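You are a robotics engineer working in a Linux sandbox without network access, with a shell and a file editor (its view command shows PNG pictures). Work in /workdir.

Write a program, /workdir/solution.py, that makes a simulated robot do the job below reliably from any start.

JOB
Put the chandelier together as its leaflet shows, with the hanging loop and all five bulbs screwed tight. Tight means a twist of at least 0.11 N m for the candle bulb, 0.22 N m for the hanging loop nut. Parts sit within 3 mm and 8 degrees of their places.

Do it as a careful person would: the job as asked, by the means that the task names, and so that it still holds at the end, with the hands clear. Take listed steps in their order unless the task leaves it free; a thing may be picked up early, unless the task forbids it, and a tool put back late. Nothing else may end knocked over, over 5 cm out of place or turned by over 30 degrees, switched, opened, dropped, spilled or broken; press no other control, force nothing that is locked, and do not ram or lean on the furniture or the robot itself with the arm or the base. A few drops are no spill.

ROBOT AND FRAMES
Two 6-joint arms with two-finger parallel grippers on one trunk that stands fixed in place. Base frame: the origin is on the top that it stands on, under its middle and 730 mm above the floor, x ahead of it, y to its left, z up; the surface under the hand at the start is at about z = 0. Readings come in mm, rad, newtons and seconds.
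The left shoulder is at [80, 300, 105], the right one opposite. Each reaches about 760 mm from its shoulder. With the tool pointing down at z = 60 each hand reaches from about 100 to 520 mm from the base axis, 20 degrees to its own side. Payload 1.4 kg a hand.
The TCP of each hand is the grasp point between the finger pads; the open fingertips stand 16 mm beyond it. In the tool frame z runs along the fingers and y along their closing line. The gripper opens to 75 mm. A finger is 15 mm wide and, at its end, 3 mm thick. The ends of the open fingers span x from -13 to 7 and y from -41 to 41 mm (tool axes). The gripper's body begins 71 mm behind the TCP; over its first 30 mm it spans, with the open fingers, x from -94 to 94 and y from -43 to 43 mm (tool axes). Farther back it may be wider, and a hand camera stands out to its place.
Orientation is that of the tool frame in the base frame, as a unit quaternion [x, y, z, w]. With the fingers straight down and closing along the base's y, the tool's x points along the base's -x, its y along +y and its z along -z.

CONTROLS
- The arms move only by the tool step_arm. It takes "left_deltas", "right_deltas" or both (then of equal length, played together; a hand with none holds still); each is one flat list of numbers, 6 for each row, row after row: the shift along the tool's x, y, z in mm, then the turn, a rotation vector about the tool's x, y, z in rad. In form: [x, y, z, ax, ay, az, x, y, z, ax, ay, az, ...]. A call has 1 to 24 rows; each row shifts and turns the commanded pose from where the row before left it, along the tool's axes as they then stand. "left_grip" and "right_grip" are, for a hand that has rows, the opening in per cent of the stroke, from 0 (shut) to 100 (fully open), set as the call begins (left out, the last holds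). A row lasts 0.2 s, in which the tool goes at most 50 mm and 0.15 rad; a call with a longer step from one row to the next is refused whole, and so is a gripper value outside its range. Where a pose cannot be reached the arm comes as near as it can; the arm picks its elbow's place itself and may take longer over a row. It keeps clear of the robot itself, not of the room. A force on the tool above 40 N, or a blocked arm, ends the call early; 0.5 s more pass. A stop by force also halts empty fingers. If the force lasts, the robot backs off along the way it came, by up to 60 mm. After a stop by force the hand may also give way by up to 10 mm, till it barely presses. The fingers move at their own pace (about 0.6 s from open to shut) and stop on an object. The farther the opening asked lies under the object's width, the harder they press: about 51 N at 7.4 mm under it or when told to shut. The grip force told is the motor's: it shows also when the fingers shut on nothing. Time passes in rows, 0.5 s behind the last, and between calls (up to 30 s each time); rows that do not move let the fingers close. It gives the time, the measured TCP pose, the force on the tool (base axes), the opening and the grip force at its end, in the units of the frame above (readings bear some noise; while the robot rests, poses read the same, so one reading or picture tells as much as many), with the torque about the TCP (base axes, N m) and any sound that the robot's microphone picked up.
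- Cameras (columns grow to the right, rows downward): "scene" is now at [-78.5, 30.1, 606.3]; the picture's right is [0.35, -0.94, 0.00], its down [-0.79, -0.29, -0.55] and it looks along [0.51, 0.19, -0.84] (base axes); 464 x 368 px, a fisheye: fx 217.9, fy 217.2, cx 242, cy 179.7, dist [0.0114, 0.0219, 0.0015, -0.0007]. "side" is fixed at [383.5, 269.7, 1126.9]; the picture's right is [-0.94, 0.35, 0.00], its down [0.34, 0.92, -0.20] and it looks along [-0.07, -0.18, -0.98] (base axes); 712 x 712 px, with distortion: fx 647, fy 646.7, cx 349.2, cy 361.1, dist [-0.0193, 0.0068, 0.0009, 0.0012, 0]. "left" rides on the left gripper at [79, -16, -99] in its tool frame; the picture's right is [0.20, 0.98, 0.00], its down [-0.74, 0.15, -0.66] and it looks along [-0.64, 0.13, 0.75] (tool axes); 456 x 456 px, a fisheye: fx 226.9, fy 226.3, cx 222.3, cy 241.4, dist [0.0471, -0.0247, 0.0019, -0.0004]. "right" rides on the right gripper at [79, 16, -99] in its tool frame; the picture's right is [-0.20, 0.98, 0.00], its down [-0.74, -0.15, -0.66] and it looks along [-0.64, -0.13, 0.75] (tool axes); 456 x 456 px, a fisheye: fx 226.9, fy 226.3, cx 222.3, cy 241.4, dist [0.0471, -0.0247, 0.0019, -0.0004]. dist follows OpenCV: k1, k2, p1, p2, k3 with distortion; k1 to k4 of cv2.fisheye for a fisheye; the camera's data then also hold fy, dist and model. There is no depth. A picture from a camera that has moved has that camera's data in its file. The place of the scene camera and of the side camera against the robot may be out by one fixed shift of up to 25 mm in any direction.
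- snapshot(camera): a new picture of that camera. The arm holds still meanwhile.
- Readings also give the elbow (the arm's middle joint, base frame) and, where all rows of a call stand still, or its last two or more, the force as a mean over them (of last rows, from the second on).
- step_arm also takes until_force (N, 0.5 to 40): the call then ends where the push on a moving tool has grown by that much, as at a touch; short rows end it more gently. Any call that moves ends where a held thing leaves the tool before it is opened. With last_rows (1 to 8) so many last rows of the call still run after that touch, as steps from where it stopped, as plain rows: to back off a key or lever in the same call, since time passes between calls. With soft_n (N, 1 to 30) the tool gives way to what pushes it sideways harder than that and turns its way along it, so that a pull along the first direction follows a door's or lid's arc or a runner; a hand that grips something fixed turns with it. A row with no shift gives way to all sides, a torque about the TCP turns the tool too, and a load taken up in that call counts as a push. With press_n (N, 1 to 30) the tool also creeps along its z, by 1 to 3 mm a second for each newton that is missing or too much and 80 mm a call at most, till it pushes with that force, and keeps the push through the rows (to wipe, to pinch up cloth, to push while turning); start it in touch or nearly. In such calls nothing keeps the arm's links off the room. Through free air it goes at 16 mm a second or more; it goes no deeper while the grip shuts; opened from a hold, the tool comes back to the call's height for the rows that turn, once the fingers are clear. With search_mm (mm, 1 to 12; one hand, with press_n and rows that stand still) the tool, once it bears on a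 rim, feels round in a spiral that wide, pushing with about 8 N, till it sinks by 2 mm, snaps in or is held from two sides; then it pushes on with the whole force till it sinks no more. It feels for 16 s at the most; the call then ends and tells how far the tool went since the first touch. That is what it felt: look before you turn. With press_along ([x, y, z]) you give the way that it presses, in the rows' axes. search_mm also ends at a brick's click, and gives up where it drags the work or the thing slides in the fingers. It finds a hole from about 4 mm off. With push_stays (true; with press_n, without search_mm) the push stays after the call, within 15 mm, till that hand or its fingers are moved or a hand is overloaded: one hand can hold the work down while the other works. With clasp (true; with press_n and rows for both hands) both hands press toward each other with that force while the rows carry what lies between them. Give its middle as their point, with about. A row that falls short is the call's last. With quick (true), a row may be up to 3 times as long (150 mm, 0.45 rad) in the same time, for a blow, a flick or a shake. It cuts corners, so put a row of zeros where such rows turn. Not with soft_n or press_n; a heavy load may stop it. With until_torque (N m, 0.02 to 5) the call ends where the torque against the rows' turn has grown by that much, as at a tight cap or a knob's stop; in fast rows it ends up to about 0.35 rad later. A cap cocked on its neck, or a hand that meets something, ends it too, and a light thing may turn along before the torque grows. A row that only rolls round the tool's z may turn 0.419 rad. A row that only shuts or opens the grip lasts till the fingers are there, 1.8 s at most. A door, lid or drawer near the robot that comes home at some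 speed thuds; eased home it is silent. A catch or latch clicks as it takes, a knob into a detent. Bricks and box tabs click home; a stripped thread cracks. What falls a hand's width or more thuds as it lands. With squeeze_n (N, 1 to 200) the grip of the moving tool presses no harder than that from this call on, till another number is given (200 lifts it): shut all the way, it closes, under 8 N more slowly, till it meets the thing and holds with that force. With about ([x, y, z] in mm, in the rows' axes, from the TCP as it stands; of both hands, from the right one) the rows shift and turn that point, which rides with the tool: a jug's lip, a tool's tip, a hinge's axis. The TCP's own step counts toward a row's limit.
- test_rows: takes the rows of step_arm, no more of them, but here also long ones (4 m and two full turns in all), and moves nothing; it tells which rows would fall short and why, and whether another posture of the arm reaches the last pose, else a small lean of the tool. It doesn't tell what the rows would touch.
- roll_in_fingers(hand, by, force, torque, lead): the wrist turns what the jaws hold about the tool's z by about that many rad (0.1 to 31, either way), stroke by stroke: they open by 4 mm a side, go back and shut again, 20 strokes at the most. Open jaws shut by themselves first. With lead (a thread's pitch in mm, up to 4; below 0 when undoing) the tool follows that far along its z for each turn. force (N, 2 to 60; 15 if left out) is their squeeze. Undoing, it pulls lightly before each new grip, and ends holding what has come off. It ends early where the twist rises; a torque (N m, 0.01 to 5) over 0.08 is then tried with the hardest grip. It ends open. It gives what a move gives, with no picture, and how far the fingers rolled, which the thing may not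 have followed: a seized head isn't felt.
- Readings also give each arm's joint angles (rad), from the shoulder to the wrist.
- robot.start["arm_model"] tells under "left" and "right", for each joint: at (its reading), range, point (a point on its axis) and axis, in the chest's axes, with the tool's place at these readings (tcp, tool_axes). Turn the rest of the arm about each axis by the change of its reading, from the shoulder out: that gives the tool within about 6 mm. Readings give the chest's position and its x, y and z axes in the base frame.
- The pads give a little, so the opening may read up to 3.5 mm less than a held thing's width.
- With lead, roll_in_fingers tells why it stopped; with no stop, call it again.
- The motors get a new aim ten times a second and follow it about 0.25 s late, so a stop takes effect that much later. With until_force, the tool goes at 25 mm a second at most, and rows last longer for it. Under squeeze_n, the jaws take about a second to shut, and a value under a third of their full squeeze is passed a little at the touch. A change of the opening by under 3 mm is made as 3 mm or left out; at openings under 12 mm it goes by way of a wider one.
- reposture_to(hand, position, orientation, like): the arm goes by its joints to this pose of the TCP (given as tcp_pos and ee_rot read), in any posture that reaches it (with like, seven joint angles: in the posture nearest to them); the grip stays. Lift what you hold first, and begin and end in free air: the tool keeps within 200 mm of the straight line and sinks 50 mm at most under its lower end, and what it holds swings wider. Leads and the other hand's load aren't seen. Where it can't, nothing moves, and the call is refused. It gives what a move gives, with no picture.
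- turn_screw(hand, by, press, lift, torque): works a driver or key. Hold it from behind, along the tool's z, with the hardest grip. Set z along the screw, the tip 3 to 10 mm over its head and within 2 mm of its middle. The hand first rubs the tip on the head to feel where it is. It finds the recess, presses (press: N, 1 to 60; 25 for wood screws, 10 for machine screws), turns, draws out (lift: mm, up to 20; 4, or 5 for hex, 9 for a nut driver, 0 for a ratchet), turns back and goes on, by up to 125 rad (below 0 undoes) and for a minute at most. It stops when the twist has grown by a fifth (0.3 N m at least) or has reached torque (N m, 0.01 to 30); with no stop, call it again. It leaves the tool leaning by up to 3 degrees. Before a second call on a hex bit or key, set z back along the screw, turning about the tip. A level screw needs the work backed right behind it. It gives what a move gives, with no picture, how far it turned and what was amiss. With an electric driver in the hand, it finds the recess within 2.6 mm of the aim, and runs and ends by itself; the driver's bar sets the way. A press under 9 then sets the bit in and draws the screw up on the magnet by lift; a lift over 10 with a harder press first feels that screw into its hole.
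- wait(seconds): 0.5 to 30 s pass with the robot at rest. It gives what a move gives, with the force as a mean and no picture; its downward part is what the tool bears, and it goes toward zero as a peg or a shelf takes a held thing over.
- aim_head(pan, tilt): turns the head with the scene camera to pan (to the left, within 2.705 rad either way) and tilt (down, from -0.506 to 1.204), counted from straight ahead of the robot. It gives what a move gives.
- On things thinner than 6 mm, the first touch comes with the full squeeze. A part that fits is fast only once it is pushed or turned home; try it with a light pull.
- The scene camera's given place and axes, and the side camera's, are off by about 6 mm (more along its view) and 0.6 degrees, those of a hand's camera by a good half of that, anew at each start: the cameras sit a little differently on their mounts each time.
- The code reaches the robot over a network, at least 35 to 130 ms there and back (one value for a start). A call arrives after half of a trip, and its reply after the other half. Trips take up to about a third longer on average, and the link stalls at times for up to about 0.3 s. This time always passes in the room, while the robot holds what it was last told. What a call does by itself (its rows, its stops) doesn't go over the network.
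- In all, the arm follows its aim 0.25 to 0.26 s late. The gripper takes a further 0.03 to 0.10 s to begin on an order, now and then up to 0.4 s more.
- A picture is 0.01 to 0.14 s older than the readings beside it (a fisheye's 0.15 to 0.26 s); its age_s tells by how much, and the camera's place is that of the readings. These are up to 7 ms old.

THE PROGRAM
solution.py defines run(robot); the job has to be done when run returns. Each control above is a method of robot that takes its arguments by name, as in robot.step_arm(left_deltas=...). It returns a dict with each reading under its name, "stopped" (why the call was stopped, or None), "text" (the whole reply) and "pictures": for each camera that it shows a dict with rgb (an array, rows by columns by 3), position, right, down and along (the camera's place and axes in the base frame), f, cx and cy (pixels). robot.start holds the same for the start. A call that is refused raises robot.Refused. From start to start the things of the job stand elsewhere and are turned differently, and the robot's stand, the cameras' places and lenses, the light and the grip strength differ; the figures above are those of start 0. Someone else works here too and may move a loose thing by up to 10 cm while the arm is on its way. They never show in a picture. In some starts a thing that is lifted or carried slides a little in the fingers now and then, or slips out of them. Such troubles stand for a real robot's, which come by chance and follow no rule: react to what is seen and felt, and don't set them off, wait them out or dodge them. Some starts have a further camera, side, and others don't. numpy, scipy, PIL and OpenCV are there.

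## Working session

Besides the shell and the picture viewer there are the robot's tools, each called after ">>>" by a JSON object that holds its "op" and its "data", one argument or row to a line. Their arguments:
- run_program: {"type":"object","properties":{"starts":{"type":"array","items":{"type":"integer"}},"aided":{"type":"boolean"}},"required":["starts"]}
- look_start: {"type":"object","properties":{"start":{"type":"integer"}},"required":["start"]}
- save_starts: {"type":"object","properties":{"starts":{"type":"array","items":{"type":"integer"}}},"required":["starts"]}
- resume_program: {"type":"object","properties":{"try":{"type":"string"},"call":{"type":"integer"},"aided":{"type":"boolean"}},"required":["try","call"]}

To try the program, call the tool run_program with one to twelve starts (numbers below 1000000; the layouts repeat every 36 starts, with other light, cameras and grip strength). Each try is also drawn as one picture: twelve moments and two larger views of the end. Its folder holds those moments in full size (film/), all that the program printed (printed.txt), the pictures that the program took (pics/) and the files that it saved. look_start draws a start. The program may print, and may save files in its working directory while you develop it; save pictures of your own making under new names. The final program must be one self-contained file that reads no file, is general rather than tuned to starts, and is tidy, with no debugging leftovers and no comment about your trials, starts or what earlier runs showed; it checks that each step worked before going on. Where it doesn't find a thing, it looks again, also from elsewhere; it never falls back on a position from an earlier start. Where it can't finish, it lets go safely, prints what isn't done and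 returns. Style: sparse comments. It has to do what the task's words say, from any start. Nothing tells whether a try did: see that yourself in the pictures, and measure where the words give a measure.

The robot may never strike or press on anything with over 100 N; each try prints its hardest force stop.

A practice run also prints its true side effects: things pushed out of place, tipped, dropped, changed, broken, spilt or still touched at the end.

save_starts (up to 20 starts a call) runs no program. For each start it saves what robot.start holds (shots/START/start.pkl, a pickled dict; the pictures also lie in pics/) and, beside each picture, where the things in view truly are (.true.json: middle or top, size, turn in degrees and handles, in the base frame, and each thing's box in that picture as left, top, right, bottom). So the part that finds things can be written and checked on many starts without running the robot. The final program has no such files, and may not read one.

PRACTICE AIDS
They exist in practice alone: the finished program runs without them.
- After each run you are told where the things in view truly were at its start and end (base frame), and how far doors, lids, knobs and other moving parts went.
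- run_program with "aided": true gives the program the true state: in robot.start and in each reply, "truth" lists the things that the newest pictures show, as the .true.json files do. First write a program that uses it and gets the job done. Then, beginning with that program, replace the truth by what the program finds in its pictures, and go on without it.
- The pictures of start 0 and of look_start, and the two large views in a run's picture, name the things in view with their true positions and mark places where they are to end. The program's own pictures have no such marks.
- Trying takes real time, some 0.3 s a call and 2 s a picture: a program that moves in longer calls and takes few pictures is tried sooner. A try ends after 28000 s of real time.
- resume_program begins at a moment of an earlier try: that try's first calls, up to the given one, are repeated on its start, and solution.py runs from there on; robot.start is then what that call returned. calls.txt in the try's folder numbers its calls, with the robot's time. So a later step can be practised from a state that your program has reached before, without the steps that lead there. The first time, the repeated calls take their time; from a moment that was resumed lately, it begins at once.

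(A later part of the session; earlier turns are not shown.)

```bash
cd /workdir; cat src/d_vision.py src/e_model.py
```

```text
# ---------------------------------------------------------------- pictures and edges

LENS_RADIUS = 256
LINEAR = ((np.arange(256) / 255) ** 2.2).astype(np.float32)
RANDOM = np.random.default_rng(0)

# Per finish: mean and spread of warmth, tint and lightness, relative to the wood of the work top.
COLOURS = np.float32([
    [-0.6, -0.11, -2.6, 0.45, 0.09, 0.6], [-1.2, -0.04, -2.6, 0.3, 0.06, 0.55], [-0.85, -0.01, -0.5, 0.25, 0.04, 0.7],
    [0.85, 0.23, -1.1, 0.38, 0.1, 0.8], [-0.57, 0.05, 0.1, 0.15, 0.035, 1.05], [-0.88, 0.02, 1.1, 0.1, 0.025, 0.6],
    [0.4, -0.15, -1.3, 0.22, 0.045, 0.6], [-0.8, 0.42, -0.1, 0.15, 0.07, 0.75], [-0.19, 0.03, 0.5, 0.14, 0.03, 0.75],
    [0, 0, -0.1, 0.15, 0.03, 0.7], [-1.33, 0, -1.7, 0.2, 0.04, 0.6], [-0.95, 0.01, 1.2, 0.22, 0.04, 0.6],
    [-0.3, 0, -2.8, 0.5, 0.15, 0.7]])
COMMON = np.float32([1, 1, 0.3, 1, 1, 1, 1, 1, 1, 8, 1, 0.01])
USUAL_WOOD = np.float32([1.0, 0.01, -2.0])


def hues(linear):
    return np.log(linear + np.float32(0.003)) @ np.float32([[1, -0.6, 0], [0.12, 1, 1], [-1, -0.4, 0]])


def misfit_of(colour, finish):
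    """Squared distance of colours from a finish, in units of its spread."""
    return (((colour - COLOURS[finish, ..., :3]) / COLOURS[finish, ..., 3:]) ** 2).sum(-1)


class View:
    """A fisheye picture and the pose of its camera (x right, y down, z ahead)."""

    def __init__(self, picture, pose=None):
        self.rgb = np.ascontiguousarray(picture["rgb"])
        self.focal = np.array([picture["f"], picture.get("fy", picture["f"])])
        self.middle = np.array([picture["cx"], picture["cy"]])
        self.bend = np.r_[1, picture.get("dist", [0] * 4)[:4]][::-1]
        u, _, v = np.linalg.svd(np.stack([picture[k] for k in ("right", "down", "along")], 1))
        self.told = shift(picture["position"])
        self.told[:3, :3] = u @ v
        self.pose = self.told if pose is None else pose
        self.blockers, self.wood = [], USUAL_WOOD

    @property
    def eye(self):
        return self.pose[:3, 3]

    def project(self, points):
        p = (points - self.eye) @ self.pose[:3, :3]
        r = np.hypot(p[..., 0], p[..., 1]) + 1e-9
        theta = np.minimum(np.arctan2(r, p[..., 2]), 1.6)
        return self.middle + self.focal * p[..., :2] * (theta * np.polyval(self.bend, theta ** 2) / r)[..., None]

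    def rays(self, pixels):
        p = (np.asarray(pixels, float) - self.middle) / self.focal
        r = norm(p, axis=-1)
        theta = r
        for _ in range(8):
            theta = r / np.polyval(self.bend, theta ** 2)
        local = np.concatenate([unit(p) * np.sin(theta)[..., None], np.cos(theta)[..., None]], -1)
        return local @ self.pose[:3, :3].T

    def shows(self, pixels, margin=4):
        size = np.array(self.rgb.shape[1::-1])
        return ((pixels > margin) & (pixels < size - 1 - margin)).all(-1) & (
            norm(pixels - self.middle, axis=-1) < LENS_RADIUS - margin)

    def sees(self, points, others=()):
        seen = self.shows(self.project(points))
        for other in (*self.blockers, *others):
            if seen.any():
                seen[seen] = ~other.hides(points[seen], self.eye, -0.5)
        return seen

    def sample(self, pixels):
        """Linear light at these pixels."""
        flat = pixels.reshape(len(pixels), -1, 2).astype(np.float32)
        out = cv2.remap(cv2.LUT(self.rgb, LINEAR), flat, None, cv2.INTER_LINEAR, borderMode=cv2.BORDER_REPLICATE)
        return out.reshape(pixels.shape[:-1] + (3,))

    def wood_colour(self):
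        """The colour of the work top, if enough of it shows."""
        spots = np.mgrid[200:520:18, -300:380:18, 6:7].reshape(3, -1).T.astype(float)
        spots = spots[self.sees(spots) & (norm(spots - self.eye, axis=1) < 600)]
        if len(spots) < 100:
            return None
        colours = hues(self.sample(self.project(spots)))
        return np.median(colours[colours[:, 0] >= np.percentile(colours[:, 0], 20)], 0)

    @cached_property
    def chances(self):
        """For each finish, how likely each pixel is to show it (0 to 255)."""
        colour = hues(cv2.GaussianBlur(cv2.LUT(self.rgb, LINEAR), (0, 0), 0.8)) - self.wood
        odds = np.array([COMMON[f] / COLOURS[f, 3:].prod() * (1 + misfit_of(colour, f) / 10) ** -6.5
                         for f in range(SHADE)])
        return (255 * odds / (odds.sum(0) + 0.1)).astype(np.uint8)

    def chance(self, finishes):
        return self.chances[list(finishes)].sum(0, dtype=np.float32) / 255


def outline_in(view, thing, others=(), spacing=3.0):
    """The visible edges of thing in view, in world axes."""
    eye = view.eye
    step = max(spacing * norm(thing.centre - eye) / view.focal[0], 0.8)
    p, n, crease, finish = thing.shape.outline(apply(inverse(thing.pose), eye), step)
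    p, n = apply(thing.pose, p), n @ thing.pose[:3, :3].T
    keep = np.flatnonzero(view.sees(p, [o for o in others if o is not thing]))
    keep = keep[~thing.hides(p[keep], eye)]
    return p[keep], n[keep], crease[keep], finish[keep]


class Edges:
    """Edge strength across a thing's predicted outline, at offsets of up to reach pixels."""

    def __init__(self, view, thing, reach, others=(), spacing=3.0):
        self.view, self.thing = view, thing
        self.points, self.normals, self.crease, self.finish = outline_in(view, thing, others, spacing)
        self.scale = norm(self.points - view.eye, axis=1) / view.focal[0]
        reach = np.ceil(reach * 2) / 2
        self.offsets = np.arange(-reach, reach + 0.1, 0.5)
        self.count = len(self.points)
        if not self.count:
            self.strength = self.places = np.zeros((0, len(self.offsets)))
            return
        base = view.project(self.points)
        across = view.project(self.points + self.normals * self.scale[:, None]) - base
        lengthwise = unit(across[:, ::-1] * [1, -1])
        steps = np.arange(-reach - 2.5, reach + 2.6, 0.5)
        pixels = base[:, None] + steps[:, None] * across[:, None]
        light = view.sample(pixels[:, :, None] + np.array([-1, 0, 1])[:, None] * lengthwise[:, None, None]).mean(2)
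        size = norm(light[:, 6:-2] - light[:, 2:-6], axis=-1)
        before, at, after = size[:, :-2], size[:, 1:-1], size[:, 2:]
        peak = (at >= before) & (at > after)
        self.places = self.offsets + np.clip(0.25 * (before - after) / (before - 2 * at + after - 1e-9), -0.3, 0.3)
        contrast = at / (0.004 + 0.22 * np.maximum(light[:, 3:-7], light[:, 7:-3]).mean(-1))
        colour = hues(light) - view.wood
        misfit = misfit_of(colour, self.finish[:, None])
        shaded = np.isin(self.finish, (BRASS, WALNUT, GREEN, STEEL))
        misfit[shaded] = np.minimum(misfit[shaded], 4 + misfit_of(colour[shaded], SHADE))
        inner, outer = misfit[:, 1:-9], misfit[:, 9:-1]
        likely = 1 / (1 + (inner / 12) ** 2) / (1 + np.clip(inner - outer, 0, 20) / 3)
        likely[self.crease] = 0.4
        self.strength = peak * contrast ** 2 / (1 + contrast ** 2) * likely * view.shows(pixels[:, 5:-5], 2)

    def rates(self, pivot):
        """Pixels of offset for a shift of the thing and a turn of it about pivot."""
        return np.c_[self.normals, np.cross(self.points - pivot, self.normals)] / self.scale[:, None]

    def score(self, moved, blur):
        """Summed strength for each row of predicted offsets."""
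        table = np.pad(self.strength, ((0, 0), (1, 1))).astype(np.float32)
        sharp = table.copy()
        for k in range(1, min(int(5 * blur), len(self.offsets))):
            fade = np.float32(np.exp(-0.5 * (k / 2 / blur) ** 2))
            np.maximum(table[:, k:], fade * sharp[:, :-k], out=table[:, k:])
            np.maximum(table[:, :-k], fade * sharp[:, k:], out=table[:, :-k])
        table[:, [0, -1]] = 0
        k = np.clip((moved - self.offsets[0]) * 2 + 1.5, 0, table.shape[1] - 1).astype(int)
        return table[np.arange(self.count), k].sum(-1)

    def match(self, moved, width):
        """For predicted offsets, the misfit of the likeliest edge and its weight."""
        misfit = self.places - moved[:, None]
        weight = self.strength / (1 + (misfit / width) ** 2) ** 2
        pick = np.arange(self.count), weight.argmax(1)
        return misfit[pick], weight[pick]


class Fit:
    """Fits unknowns with prior covariance cov to edges, from coarse to fine.

    terms_at(x, reach, spacing) gives pairs of Edges and their pixel rates per unknown.
    """

    def __init__(self, terms_at, cov, reach, trust=1.0):
        self.prior, self.trust = np.linalg.inv(cov), trust
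        self.x, self.info = np.zeros(len(cov)), self.prior
        while True:
            self.terms = [t for t in terms_at(self.x, reach, 3.0 if reach < 5 else 4.5) if t[0].count]
            starts = self.guesses(cov, reach) if reach > 3.5 and self.terms else [np.zeros(len(cov))]
            widths = np.geomspace(np.clip(reach / 3, 1.2, 2.5), 1.0, 6)
            _, step, self.info = max((self.descend(s, widths) for s in starts), key=lambda r: r[0])
            self.x = self.x + step
            if reach <= 2.5:
                break
            reach = 2.5 if reach < 8 else 4.0
            cov = np.linalg.inv(self.prior + (self.info - self.prior) / 500)
        self.weights = [edges.match(rates @ step, 1.0)[1] for edges, rates in self.terms]

    def guesses(self, cov, reach):
        steps = RANDOM.standard_normal((int(12 * reach ** 2), len(cov))) @ np.linalg.cholesky(cov).T
        steps[0] = 0
        score = sum(edges.score(steps @ rates.T, max(reach / 5, 1)) for edges, rates in self.terms)
        return [steps[0], *steps[np.argsort(-score)[:4]]]

    def descend(self, step, widths):
        for width in widths:
            info, pull, total = self.prior.copy(), -self.prior @ self.x, 0
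            for edges, rates in self.terms:
                moved = rates @ step
                misfit, weight = edges.match(moved, width)
                weighted = rates.T * weight * self.trust
                info += weighted @ rates
                pull += weighted @ (misfit + moved)
                total += weight.sum()
            step = np.linalg.solve(info, pull)
        return total - 0.5 * (self.x + step) @ self.prior @ (self.x + step), step, info

    def support(self, shape=None, view=None):
        """The share of the visible outline that lies on edges, and its number of points."""
        found = [w[~e.crease] for (e, _), w in zip(self.terms, self.weights)
                 if shape in (None, e.thing.shape) and view in (None, e.view)]
        found = np.concatenate(found + [[]])
        return found.sum() / max(len(found), 1), len(found)


# ---------------------------------------------------------------- what the arms truly do

ZERO, SAG, PLAY, BASE, MOUNT, LOCAL = (slice(6 * i, 6 * i + 6) for i in range(6))
USUAL_ERRORS = np.r_[[0] * 6, 0, 1, 2, 6, 13, 20, -3.5, -1, -0.6, -1.6, -2, -2, 0, 0, 0, 0, -10, 0, [0] * 12] / 1000
ERROR_SPREAD = np.r_[0.018, 0.015, 0.022, 0.035, 0.04, 0.05, 1e-5, 0.001, 0.003, 0.005, 0.008, 0.02, [0.001] * 6,
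                     2.5, 2.5, 2.5, [0.009] * 3, 3, 3, 8, [0.006] * 3, 0.001, 0.001, 0.0012, 0.002, 0.002, 0.002]
MASSES = [(1, 1.3, (0, 0, 132)), (2, 1.0, (122, 0, 30)), (3, 0.45, (0, 0, -44)), (4, 0.35, (0, 0, 0)),
          (5, 0.75, (-9, 0, -76))]


def load(side, q):
    """The torque of gravity on each joint, in N m."""
    poses = link_poses(side, q)
    torque = np.zeros(6)
    for link, mass, centre in MASSES:
        for j in range(link + 1):
            arm = apply(poses[link], centre) - poses[j][:3, 3]
            torque[j] += np.cross(arm, -0.00981 * mass * UP) @ poses[j][:3, AXES[j]]
    return torque


def about(pivot, point):
    """Converts a shift of pivot and a turn about it into those of point."""
    out = np.eye(6)
    out[:3, 3:] = np.cross(point - pivot, np.eye(3))
    return out


class ArmModel:
    """Maps joint readings to true poses, given the arm's errors."""

    def __init__(self, side, mount):
        self.side, self.told_mount = side, mount
        self.errors = USUAL_ERRORS.copy()
        self.q, self.strain, self.opening = np.zeros(6), np.zeros(6), 75.0

    @property
    def base(self):
        pivot = shift(shoulder(self.side) * [1, 1, 0])
        return pivot @ twist(self.errors[BASE]) @ inverse(pivot)

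    @property
    def mount(self):
        return self.told_mount @ twist(self.errors[MOUNT])

    @property
    def posture(self):
        """The true joint angles."""
        return self.q + self.deviation(self.q, self.strain)

    @property
    def tool(self):
        return self.base @ forward(self.side, self.posture)

    def deviation(self, q, strain):
        e = self.errors
        return e[ZERO] + e[SAG] * load(self.side, q) + e[PLAY] * strain + e[LOCAL]

    def joints(self, tool):
        return solve_joints(self.side, inverse(self.base) @ tool, self.errors[ZERO])

    def rates(self, point):
        """How a point that rides on the tool shifts and turns with each error."""
        J = about(forward(self.side, self.q)[:3, 3], point) @ jacobian(self.side, self.q)
        return np.hstack([J, J * load(self.side, self.q), J * self.strain,
                          about(shoulder(self.side) * [1, 1, 0], point), np.zeros((6, 6)), J])

    def body(self, q=None, margin=0.0):
        """The arm as things."""
        poses = self.base @ np.array(link_poses(self.side, self.posture if q is None else q))
        placed = [(UPPER_ARM, poses[1]), (FOREARM, poses[2] @ turn(1, 1.331)), (WRIST, poses[3] @ shift(22, 0, 0)),
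                  (CAMERA, poses[6] @ shift(camera_place(self.side) * [0, 1, 0]))]
        return [Thing(*p, margin=margin) for p in placed] + hand_things(poses[6], self.opening, margin)


class Estimate:
    """A Kalman filter over both arms' errors and the poses of the frame, the board and one part."""
    PLACES = {"left": slice(0, 36), "right": slice(36, 72), "frame": slice(72, 75), "board": slice(75, 78),
              "part": slice(78, 84)}
    SIZE = 84

    def __init__(self, models):
        self.models = models
        self.frame, self.board = Thing(FRAME, EYE, "frame", 1.5), Thing(BOARD, EYE, "board")
        self.landmarks, self.last, self.mounted = [], {}, {}
        self.jig = {Thing(shape, T, *(("peg", 0.0) if k else ("slab", -1.5))): T for k, (shape, T, _) in enumerate(BOARD.members)}
        self.part, self.holder, self.anchor = None, None, EYE
        self.cov = np.diag(np.r_[ERROR_SPREAD, ERROR_SPREAD, [1, 1, 0.01] * 2, np.ones(6)] ** 2)
        self.set(np.r_[USUAL_ERRORS, USUAL_ERRORS, np.zeros(12)])

    def set(self, x=None):
        self.x = self.x if x is None else x
        for side, model in self.models.items():
            model.errors = self.x[self.PLACES[side]]
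        for thing in (self.frame, self.board):
            u, v, yaw = self.x[self.PLACES[thing.kind]]
            thing.pose = shift(u, v, BOARD_TOP) @ turn(2, yaw)
        for base, riders in ((self.frame, self.mounted), (self.board, self.jig)):
            for thing, place in riders.items():
                thing.pose = base.pose @ place
        if self.part:
            self.part.pose = self.carrier() @ moved(self.part, self.anchor, self.x[self.PLACES["part"]])

    def carrier(self):
        if self.holder in self.models:
            return self.models[self.holder].tool
        return self.frame.pose if self.holder else EYE

    def find_mount(self, side, view):
        """Finds from the fingers' silhouettes how a camera sits on its hand."""
        model, k = self.models[side], np.arange(self.SIZE)[self.PLACES[side]][MOUNT]
        hand = hand_things(EYE, model.opening)

        def terms_at(x, reach, spacing):
            view.pose, terms = model.told_mount @ twist(x), []
            for finger in hand[:2]:
                edges = Edges(view, finger, reach, hand, spacing)
                edges.crease |= finger.hides(view.eye + 2.5 * (edges.points + edges.normals - view.eye), view.eye, -0.2)
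                edges.strength[edges.crease] = 0
                terms.append((edges, -edges.rates(view.eye) @ np.kron(np.eye(2), view.pose[:3, :3])))
            return terms

        fit = max((Fit(terms_at, self.cov[np.ix_(k, k)], 30, 0.15) for _ in range(3)), key=Fit.support)
        self.x[k], self.cov[np.ix_(k, k)] = fit.x, np.linalg.inv(fit.info)
        self.set()

    def doubt_arm(self, side, times):
        k = np.arange(self.SIZE)[self.PLACES[side]][LOCAL]
        self.cov[k, k] += (times * ERROR_SPREAD[LOCAL]) ** 2

    def put(self, thing, place, mm):
        self.x[self.PLACES[thing.kind]] = place
        self.set()
        self.doubt(thing, mm)
        if thing not in self.landmarks:
            self.landmarks.append(thing)

    def doubt(self, thing, mm):
        """Allows for a landmark having moved by about so much."""
        k = self.PLACES[thing.kind]
        self.cov[k, k] += np.diag([mm, mm, mm / (150 if thing is self.frame else 400)]) ** 2

    def follow(self, part, holder=None, mm=2.0, rad=0.06):
        """Tracks this part from now on: at rest, in a hand or on the frame."""
        k = self.PLACES["part"]
        self.part, self.holder = part, holder
        self.x[k] = self.cov[k] = self.cov[:, k] = 0
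        self.cov[k, k] = np.eye(6) * 1e-8
        if part:
            self.anchor = inverse(self.carrier()) @ part.pose
            self.doubt_part(mm, rad)

    def doubt_part(self, mm, rad):
        k = self.PLACES["part"]
        self.cov[k, k] += freedom(self.part.kind, inverse(self.carrier()) @ self.part.pose, mm, rad)

    def travel(self, side):
        """The part of an arm's error that depends on its posture fades as it moves."""
        q = self.models[side].q
        keep = np.exp(-norm(q - self.last.get(side, q)) / 0.6 - 0.03)
        self.last[side] = q
        k = np.arange(self.SIZE)[self.PLACES[side]][LOCAL]
        self.x[k] *= keep
        self.cov[k] *= keep
        self.cov[:, k] *= keep
        self.cov[k, k] += (1 - keep ** 2) * ERROR_SPREAD[LOCAL] ** 2
        self.set()

    def pose_view(self, view):
        model = self.models[view.side]
        tool = model.tool
        view.pose = tool @ model.mount
        view.blockers = hand_things(tool, model.opening) + view.other_arm

    def part_rates(self):
        rates = np.zeros((6, self.SIZE))
        rates[:, self.PLACES["part"]] = np.kron(np.eye(2), self.carrier()[:3, :3])
        if self.holder in self.models:
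            rates[:, self.PLACES[self.holder]] = self.models[self.holder].rates(self.part.centre)
        elif self.holder:
            rates[:, self.PLACES["frame"]] = about(self.frame.pose[:3, 3], self.part.centre)[:, [0, 1, 5]]
        return rates

    def terms(self, view, others, reach, spacing):
        self.pose_view(view)
        arm, tracked = self.PLACES[view.side], self.landmarks + [self.part] * bool(self.part)
        others = [t for t in (*tracked, *self.mounted, *others) if t is not self.board]
        camera = np.zeros((6, self.SIZE))
        camera[:, arm] = self.models[view.side].rates(view.eye)
        camera[:, arm][:, MOUNT] = np.kron(np.eye(2), view.pose[:3, :3])
        terms = []
        for thing in tracked:
            edges = Edges(view, thing, reach, others + list(self.jig) * (thing is self.part), spacing)
            rates = -edges.rates(view.eye) @ camera
            if thing is self.part:
                rates += edges.rates(thing.centre) @ self.part_rates()
            else:
                rates[:, self.PLACES[thing.kind]] = edges.rates(thing.pose[:3, 3])[:, [0, 1, 5]]
            terms.append((edges, rates))
        return terms

    def trial(self, view, others=()):
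        """Fits the landmarks and the part to a picture, without taking the result over."""
        start, cov = self.x.copy(), self.cov

        def terms_at(x, reach, spacing):
            self.set(start + x)
            return self.terms(view, others, reach, spacing)

        spreads = [np.percentile(((r @ cov) * r).sum(1), 80) for e, r in terms_at(0, 0.5, 12) if e.count]
        fit = Fit(terms_at, cov, np.clip(2.5 * np.sqrt(max(spreads, default=0)) + 1.5, 2.5, 24), 0.5)
        self.set(start)
        self.pose_view(view)
        return fit

    def accept(self, view, fit):
        self.set(self.x + fit.x)
        cov = np.linalg.inv(fit.info)
        self.cov = (cov + cov.T) / 2
        self.pose_view(view)
```

```bash
cd /workdir; cat src/f_search.py src/h_plan.py
```

```text
# ---------------------------------------------------------------- finding things

CELL = 3.0
CORNER = np.array([-30.0, -720.0])
CELLS = (288, 480)
LEVELS = np.arange(6.0, 67, BOARD_TOP)


def plan_points(z, stride=1):
    i, j = (np.mgrid[:CELLS[0]:stride, :CELLS[1]:stride] + (stride - 1) / 2) * CELL
    return np.stack([i + CORNER[0], j + CORNER[1], np.full(i.shape, z)], -1)


class Plan:
    """Level slices through the scene, on which the views vote with the colours they see."""

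    def __init__(self, views, levels, others=()):
        self.views, self.levels, self.maps, self.cache = views, levels, [], {}
        middle = plan_points(np.mean(levels), 6)
        self.weights = []
        for view in views:
            near = norm(middle - view.eye, axis=-1)
            seen = near < 750
            seen[seen] = view.sees(middle[seen], others)
            weight = cv2.erode(seen * (view.eye[2] / near * 300 / near) ** 2, np.ones((2, 2)))
            self.weights.append(cv2.resize(weight.astype(np.float32), CELLS[::-1]))
            self.maps.append([view.project(plan_points(z, 4)).astype(np.float32) for z in levels])

    def slices(self, finishes):
        key = tuple(finishes)
        if key not in self.cache:
            total = np.zeros((len(self.levels), *CELLS), np.float32)
            for view, weight, maps in zip(self.views, self.weights, self.maps):
                chance = view.chance(finishes)
                for layer, pixels in zip(total, maps):
                    layer += weight * cv2.remap(chance, cv2.resize(pixels, CELLS[::-1]), None, cv2.INTER_LINEAR)
            self.cache[key] = total / (sum(self.weights) + 0.05)
        return self.cache[key]

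    def vote(self, shape, finishes, attitude, yaws, band=(5, 13)):
        """How well the shape, so posed and turned by the best of yaws, fits at each cell; and that yaw."""
        n = int((shape.radius + norm(apply(attitude, shape.centre)[:2]) + band[1]) / CELL)
        grid = np.mgrid[-n:n + 1, -n:n + 1, :1].transpose(3, 1, 2, 0) * CELL
        d = shape.distance(apply(inverse(attitude), grid + self.levels[:, None, None, None] * UP))
        inside, around = d < 1.5, (d > band[0]) & (d < band[1])
        kernels = (inside / max(inside.sum(), 1) - around / around.sum()).astype(np.float32)
        best, which = np.full(CELLS, -1, np.float32), np.zeros(CELLS, np.float32)
        for yaw in yaws:
            spin = cv2.getRotationMatrix2D((n, n), np.degrees(yaw), 1)
            score = sum(cv2.filter2D(layer, -1, cv2.warpAffine(k, spin, k.shape), borderType=cv2.BORDER_CONSTANT)
                        for layer, k in zip(self.slices(finishes), kernels) if k.any())
            which[score > best] = yaw
            best = np.maximum(best, score)
        return best, which

    def best_place(self, shape, finishes, z, yaws, allowed=True, band=(5, 13)):
        score, yaw = self.vote(shape, finishes, shift(0, 0, z), yaws, band)
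        cell = np.unravel_index((score * allowed).argmax(), CELLS)
        return np.r_[CORNER + np.multiply(cell, CELL), yaw[cell]]


def attitudes(kind, tumbled):
    """The ways a part can rest on a level top, each with the headings worth trying."""
    headings = np.arange(16) * np.pi / 8
    tilts = {"vase": [0, 1.87], "ball": [0, 1.571], "sleeve": [0, 1.571], "bulb": [1.6], "loop": [0, 1.84]}.get(kind, [0])
    if tumbled and kind in ("foot", "vase", "neck", "cup"):
        tilts = tilts + [np.pi]
    out = []
    for tilt in tilts:
        T = turn(1, tilt)
        low = apply(T, SKINS[kind])[:, 2].min()
        count = 16 if np.sin(tilt) > 0.5 and kind not in ("ball", "sleeve") else 1
        count = 8 if (kind, tilt) in (("loop", 0), ("sleeve", 1.571)) else count
        out.append((shift(-apply(T, SHAPES[kind].centre) * [1, 1, 0] - UP * low) @ T, headings[:count]))
    return out


def all_attitudes(part):
    """The part's pose with its axis in all directions."""
    rise = np.linspace(1, 0 if part.kind == "ball" else -1, 40)
    axes = np.stack([np.sqrt(1 - rise ** 2) * f(2.4 * np.arange(40)) for f in (np.cos, np.sin)] + [rise], 1)
    return [along(part.centre, axis) @ turn(2, np.pi / 2) @ shift(-part.shape.centre) for axis in axes]


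def on_board(board, points, margin=0.0):
    return (abs(apply(inverse(board.pose), points)[..., :2]) < BOARD_SIZE + margin).all(-1)


def peaks(score, least, count):
    top = (score >= cv2.dilate(score, np.ones((9, 9)))) & (score > least)
    cells = np.argwhere(top)[np.argsort(-score[top])]
    return [tuple(c) for c in cells[:count]]


def candidates(plan, board, kind, allowed, count, tumbled):
    """Likely poses of parts of one kind: for each spot, one pose per attitude, the best first."""
    high = on_board(board, plan_points(0))
    scores, yaws, poses = [], [], []
    for T, headings in attitudes(kind, tumbled):
        low, up = (plan.vote(SHAPES[kind], FINISHES[kind], shift(0, 0, z) @ T, headings) for z in (0, BOARD_TOP))
        scores.append(np.where(high, up[0], low[0]))
        yaws.append(np.where(high, up[1], low[1]))
        poses.append(T)
    out = []
    for i, j in peaks(np.max(scores, 0) * allowed, 0.1, count):
        found = []
        for score, yaw, T in zip(scores, yaws, poses):
            i0, j0 = max(i - 4, 0), max(j - 4, 0)
            window = score[i0:i + 5, j0:j + 5]
            cell = tuple(np.add(np.unravel_index(window.argmax(), window.shape), (i0, j0)))
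            place = shift(*(CORNER + np.multiply(cell, CELL)), BOARD_TOP * high[cell])
            found.append((float(score[cell]), place @ turn(2, yaw[cell]) @ T))
        out.append(sorted(found, key=lambda f: -f[0]))
    return out


def freedom(kind, pose, mm, rad):
    """Covariance of a part's pose; a turn about its own axis matters only for the loop."""
    across = np.eye(3) - (0 if kind == "loop" else 0.97) * np.outer(pose[:3, 2], pose[:3, 2])
    cov = np.diag(np.r_[np.ones(3) * mm, np.ones(3) * rad]) ** 2
    cov[3:, 3:] = across @ cov[3:, 3:] @ across
    return cov


def moved(thing, pose, x):
    """The pose after a shift and a turn about the thing's centre."""
    middle = shift(thing.shape.centre)
    return nudged(pose @ middle, x) @ inverse(middle)


def fit_thing(thing, views, others, cov, reach):
    start = thing.pose

    def terms_at(x, reach, spacing):
        thing.pose = moved(thing, start, x)
        edges = [Edges(view, thing, reach, others, spacing) for view in views]
        return [(e, e.rates(thing.centre)) for e in edges]

    fit = Fit(terms_at, cov, reach, 0.5)
    thing.pose = moved(thing, start, fit.x)
    return fit


def coloured(thing, views, others=()):
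    """The share of a part that shows its own colour."""
    points, shares = apply(thing.pose, SKINS[thing.kind][::2]), []
    for view in views:
        pixels = view.project(points[view.sees(points, [o for o in others if o is not thing])]).round().astype(int)
        shares += list(view.chances[FINISHES[thing.kind][0], pixels[:, 1], pixels[:, 0]] / 255)
    return np.mean(shares) if shares else 0.0


def nearest_views(views, point, others, count):
    probes = point + np.r_[np.eye(3), -np.eye(3)] * 12
    share = np.array([v.sees(probes, others).mean() / norm(v.eye - point) for v in views])
    return [views[i] for i in np.argsort(-share)[:count] if share[i] > 0]


def find_parts(views, board, wanted, known, tumbled=False):
    """Finds up to the wanted number of each kind, beside the known things."""
    known = [t for t in known if t is not board]
    plan = Plan(views, LEVELS, known)
    allowed = cv2.blur(plan.slices([PLY, PINE])[0], (25, 25)) > 0.25
    parts, doubtful, guesses = [], [], []
    for kind, count in wanted.items():
        spots = candidates(plan, board, kind, allowed, count + (7 if FINISHES[kind] == [BRASS] else 2), tumbled)
        guesses += [(spot[0][0], kind, [T for vote, T in spot if vote > 0.6 * spot[0][0]]) for spot in spots]
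    if "cup" in wanted:
        guesses += [(2, "cup", [board.pose @ shift(x, y, 8)]) for x, y in PEGS[3][1]]

    def is_free(part):
        return sum(t.kind == part.kind for t in parts) < wanted[part.kind] and all(
            norm(t.centre - part.centre) > 20 and t.distance(part.centre) > 4 for t in known + parts)

    for vote, kind, poses in sorted(guesses, key=lambda g: -g[0]):
        part, others = Thing(SHAPES[kind], poses[0], kind), known + parts
        if not is_free(part):
            continue
        near = nearest_views(views, part.centre, others, 4)
        if vote == 2:
            parts += [part] if coloured(part, near, others) > 0.4 else []
            continue
        score, part = best_fit(kind, poses, near, others)
        if score > 0.45 and is_free(part):
            parts.append(part)
        elif score > 0.22:
            doubtful.append((score + vote / 2, part))
    for _, part in sorted(doubtful, key=lambda d: -d[0]):
        if is_free(part):
            parts.append(part)
    return parts


def find_leaflet(views, others):
    front = box((0, -210, 0), (24, 210, 12), PAPER)
    plan = Plan(views, np.array([8.0]), others)
    x, y, yaw = plan.best_place(front, [GLASS, CREAM], 0, np.linspace(-0.6, 0.6, 25), plan_points(0)[..., 0] > 450)
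    leaflet = Thing(LEAFLET, shift(x, y, 0) @ turn(2, yaw), "leaflet")
    cov = np.diag([12, 20, 0.1, 1e-3, 1e-3, 0.04]) ** 2
    fit_thing(leaflet, nearest_views(views, leaflet.centre, others, 3), others, cov, 12)
    return leaflet


def best_fit(kind, poses, views, others):
    results, middle = [], shift(SHAPES[kind].centre)
    if kind in ("bulb", "vase"):
        poses = poses + [nudged(T @ middle, np.r_[0, 0, 0, 0, 0, np.pi]) @ inverse(middle) for T in poses if T[2, 2] < 0.5]
    for pose in poses:
        part = Thing(SHAPES[kind], pose, kind)
        for mm, rad, reach in ((4, 0.3 if FINISHES[kind] == [BRASS] else 0.2, 7), (1.5, 0.12, 2.5)):
            fit = fit_thing(part, views, others, freedom(kind, part.pose, mm, rad), reach)
        results.append((fit.support()[0] * np.sqrt(coloured(part, views, others)), part))
    return max(results, key=lambda r: r[0])


# ---------------------------------------------------------------- choosing grips

# Per kind: the squeeze, and where the pads may close on it (height, width there, cost).
HOLDS = {"foot": (18, [(7, 54, 0)]), "vase": (15, [(15, 43.8, 0)]), "ball": (15, [(17, 38.4, 0)]),
         "neck": (15, [(6.5, 32, 0)]), "loop": (25, [(RING_HEIGHT, 37.2, 0), (12, 25.8, 0), (6, 25.8, 0.3)]),
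         "cup": (10, [(9.5, 52, 0)]), "sleeve": (9, [(12, 25, 0), (28, 25, 0), (44, 25, 0)]),
         "bulb": (18, [(43, 35, 0), (34, 34.4, 0.8), (52, 34, 0.8)])}
PADS = [((-4, 0, 2), 0), ((-1.5, 0, 8), 0.3), ((2, 0, 12.5), 0.9), ((1.5, 0, 15), 3)]
TILTS = np.radians(np.arange(-120, 121, 7.5))
HEADING_STEP = np.pi / 18
HEADINGS = turn(2, np.arange(36) * HEADING_STEP)
HOVER, WIDE, NARROW = 9.0, 16.0, 8.0


def hold_at(height, tilt, pad=PADS[0][0]):
    """The tool's pose in a part's frame, with the pads at this height on its axis."""
    return tool_pose((0, 0, height), 0, tilt) @ shift(-np.array(pad))


class Grips:
    """The ways to hold a kind of part, before it is turned about its axis."""

    def __init__(self, kind):
        self.squeeze, places = HOLDS[kind]
        ways = [(hold_at(h, tilt, pad), width, cost + extra)
                for (h, width, cost), (pad, extra), tilt in itertools.product(places, PADS, TILTS)]
        if kind == "loop":
            ring = shift(0, 0, RING_HEIGHT)
            ways += [(ring @ turn(0, skew) @ inverse(ring) @ hold, width, cost + 0.8)
                     for hold, width, cost in ways if width > 30 and 0 < cost < 1 for skew in (-0.6, -0.3, 0.3, 0.6)]
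        ways = [w for w in ways if self.is_clean(kind, *w[:2])]
        self.poses, self.widths, self.costs = map(np.array, zip(*ways))
        self.sides = np.arange(36) % 18 == 0 if kind == "loop" else np.ones(36, bool)

    @staticmethod
    def is_clean(kind, hold, width):
        """Whether the fingers touch the part nowhere else."""
        points = apply(inverse(hold), SKINS[kind])
        return min(t.distance(points).min() for t in hand_things(EYE, width + 5)) > 1


def widened(width, extra):
    return np.minimum(width + extra, STROKE)


GRIPS = {kind: Grips(kind) for kind in SHAPES}


def effort(arm, tools, things, opening, wanted=True):
    """The cost of each tool pose: infinite if out of reach or blocked, nought if there is room to spare."""
    cost = np.full(tools.shape[:-2], np.inf)
    for value in np.unique(opening):
        ok = wanted & (opening == value) & (cost > 0)
        balls = hand_balls(arm.side, value)
        ok[ok] = (tools[ok][:, 2] @ np.insert(balls[:, :3], 3, 1, axis=1).T - balls[:, 3]).min(1) > -1.5
        qs, room = arm.joints(tools[ok])
        ok[ok] = room > 0.04
        qs, room = qs[room > 0.04], room[room > 0.04]
        gap = arm.clearance(qs, things, value)
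        cramped = np.maximum(7 - gap, 0) ** 2 / 8
        strained = np.maximum(0.22 - room, 0) ** 2 * 100 + qs[:, 4:] ** 2 @ [0.15, 0.06]
        cost[ok] = np.where(gap > 0.8, cramped + strained, np.inf)
    return cost


def flips(kind, pose):
    """The poses that look just like this one."""
    middle = shift(SHAPES[kind].centre)
    return [pose] + [pose @ middle @ FLIP @ inverse(middle)] * (kind in ("sleeve", "ball"))


class Seat:
    """Where a part goes: its pose on a base when home, and how far above that it first meets the base."""

    def __init__(self, kind, base, local, depth=0.0):
        self.kind, self.base, self.local, self.depth = kind, base, local, depth
        self.screwed = kind in ("loop", "bulb") and base.kind == "frame"
        self.sides = GRIPS[kind].sides | (local[2, 2] > 0.9)

    def pose(self, height=0.0):
        return shift(0, 0, height) @ self.base.pose @ self.local

    @property
    def mouth(self):
        return self.pose(self.depth)


def swing_counts(free):
    """For each heading, how many steps the tool can turn clockwise from it."""
    count, run = np.zeros(free.shape, int), free
    for k in range(1, free.shape[-1] // 2 + 4):
        run = run & np.roll(free, k, -1)
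        count += run
    return count


def seat_efforts(arm, seat, holds, widths, things, wanted=True):
    """For each hold and heading: the cost of putting the part on, and the height at which to let go."""
    opening = widened(np.max(widths), NARROW)
    turned = HEADINGS @ holds[:, None]
    cost = effort(arm, seat.pose(seat.depth + HOVER) @ turned, things, opening, wanted & seat.sides)
    if seat.screwed:
        lower = effort(arm, seat.pose(seat.depth - 3) @ turned, things, opening, cost < np.inf)
        swing = swing_counts(lower < 4)
        short = np.where(swing >= 3, np.maximum(10 - swing, 0) ** 2 / 10, np.inf)
        return np.maximum(cost, lower) + short, np.full(cost.shape, seat.depth - 3)
    best, release = np.full(cost.shape, np.inf), np.zeros(cost.shape)
    for height in np.linspace(max(seat.depth - 12, 0), 0, int(seat.depth / 12) + 1):
        cost = np.maximum(cost, effort(arm, seat.pose(height) @ turned, things, opening, cost < best))
        total = cost + (height / 25) ** 2
        release[total < best] = height
        best = np.minimum(best, total)
    return best, release


def pick_efforts(arm, kind, pose, things, wanted):
    """For each grip and side: the cost of taking the part so, and the opening to come with."""
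    grips = GRIPS[kind]
    tools = pose @ HEADINGS @ grips.poses[:, None]
    openings, wanted = [widened(grips.widths[:, None], extra) for extra in (WIDE, NARROW)], wanted[:, None] & grips.sides
    wide = effort(arm, tools, things, openings[0], wanted)
    narrow = effort(arm, tools, things, openings[1], wanted & (wide > 1.5))
    return np.minimum(wide, narrow) + grips.costs[:, None], np.where(wide <= narrow, *openings)


def way_out(arm, tool, things, opening, cargo=(), lengths=(6, 14, 26, 42)):
    """The direction in which the tool best leaves this pose, and the room on that way."""
    back = -tool[:3, 2]
    ways = np.vstack([UP, unit(UP + back), back, *(unit(HEADINGS[::3, :3, 0] + UP * rise) for rise in (1.7, 0.35))])
    qs, room = arm.joints(shift(ways[:, None] * np.array(lengths)[:, None]) @ tool)
    gap = arm.clearance(qs, things, opening, cargo).reshape(room.shape)
    gap = np.where(room > 0.02, np.minimum(gap, 5), -9).min(1)
    best = (gap - 0.02 * np.arange(len(ways))).argmax()
    return ways[best], gap[best]


class Pick:
    """A way to take up a part that is taken to have this pose, and the seat that it is to go to."""

    def __init__(self, cost, arm, part, pose, hold, width, opening, seat):
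        self.cost, self.arm, self.part, self.pose = cost, arm, part, pose
        self.hold, self.width, self.opening, self.seat = hold, width, opening, seat

    def find_ways(self, things):
        """Works out the ways in and out; tells whether there are any."""
        tool, kind = self.pose @ self.hold, self.part.kind
        self.way_in, room_in = way_out(self.arm, tool, things, self.opening)
        others = [t for t in things if t is not self.part]
        self.way_up, room_up = way_out(self.arm, tool, others, self.width, apply(inverse(self.hold), SKINS[kind]))
        return room_in > 0.3 and room_up > -1


def cheapest(picks):
    return min(filter(None, picks), key=lambda p: p.cost, default=None)


def best_pick(arm, part, seat, things, onward):
    """The cheapest pick, given the onward cost of each grip; None if there is none."""
    grips, options = GRIPS[part.kind], []
    for pose in flips(part.kind, part.pose):
        cost, opening = pick_efforts(arm, part.kind, pose, things, onward < np.inf)
        cost += onward[:, None]
        for g, side in zip(*np.unravel_index(np.argsort(cost, None)[:12], cost.shape)):
            if cost[g, side] < np.inf:
                hold = HEADINGS[side] @ grips.poses[g]
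                options.append(Pick(cost[g, side], arm, part, pose, hold, grips.widths[g], opening[g, side], seat))
    return next((p for p in sorted(options, key=lambda p: p.cost) if p.find_ways(things)), None)


def vantage(arm, target, across, things, ranges=(170, 230, 300), rises=(0.15, 0.5)):
    """A tool pose from which the camera sees the target well, looking along the level direction across."""
    bearing, far, rise, aside, tilt = np.array(list(itertools.product(
        np.arange(24) * np.pi / 12, ranges, rises, (-0.6, 0, 0.6), (0.25, 0.55, 0.85)))).T
    eyes = target + far[:, None] * unit(np.stack([-np.cos(bearing), -np.sin(bearing), rise], 1))
    tools = tool_pose(eyes, bearing + aside, tilt) @ shift(-arm.mount[:3, 3])
    tools = np.concatenate([arm.tool[None], tools])
    qs, room = arm.joints(tools)
    cameras = tools @ arm.mount
    sight = target - cameras[:, :3, 3]
    cost = norm(sight, axis=1) / (abs(unit(sight[:, :2]) @ across[:2]) + 0.01) + 25 * abs(qs - arm.posture).max(1)
    cost[0] *= 0.8
    ok = np.flatnonzero((room > 0.06) & (angle_between(sight, cameras[:, :3, 2]) < 0.8))
    ok = ok[arm.clearance(qs[ok], things, STROKE) > 18]
    probes = target + np.outer([-22, -8, 6, 20], UP) + np.outer([10, -10, 10, -10], np.cross(UP, across))
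    best = (np.inf, None)
    for k in ok[np.argsort(cost[ok])]:
        if cost[k] > best[0]:
            break
        eye = cameras[k, :3, 3]
        near = probes + 32 * unit(eye - probes)
        hidden = np.any([t.hides(near, eye, -2) for t in things + hand_things(tools[k], STROKE)], 0)
        best = min(best, (cost[k] * (1 + 2 * hidden.mean()), k), key=lambda b: b[0])
    return None if best[1] is None else tools[best[1]]
```

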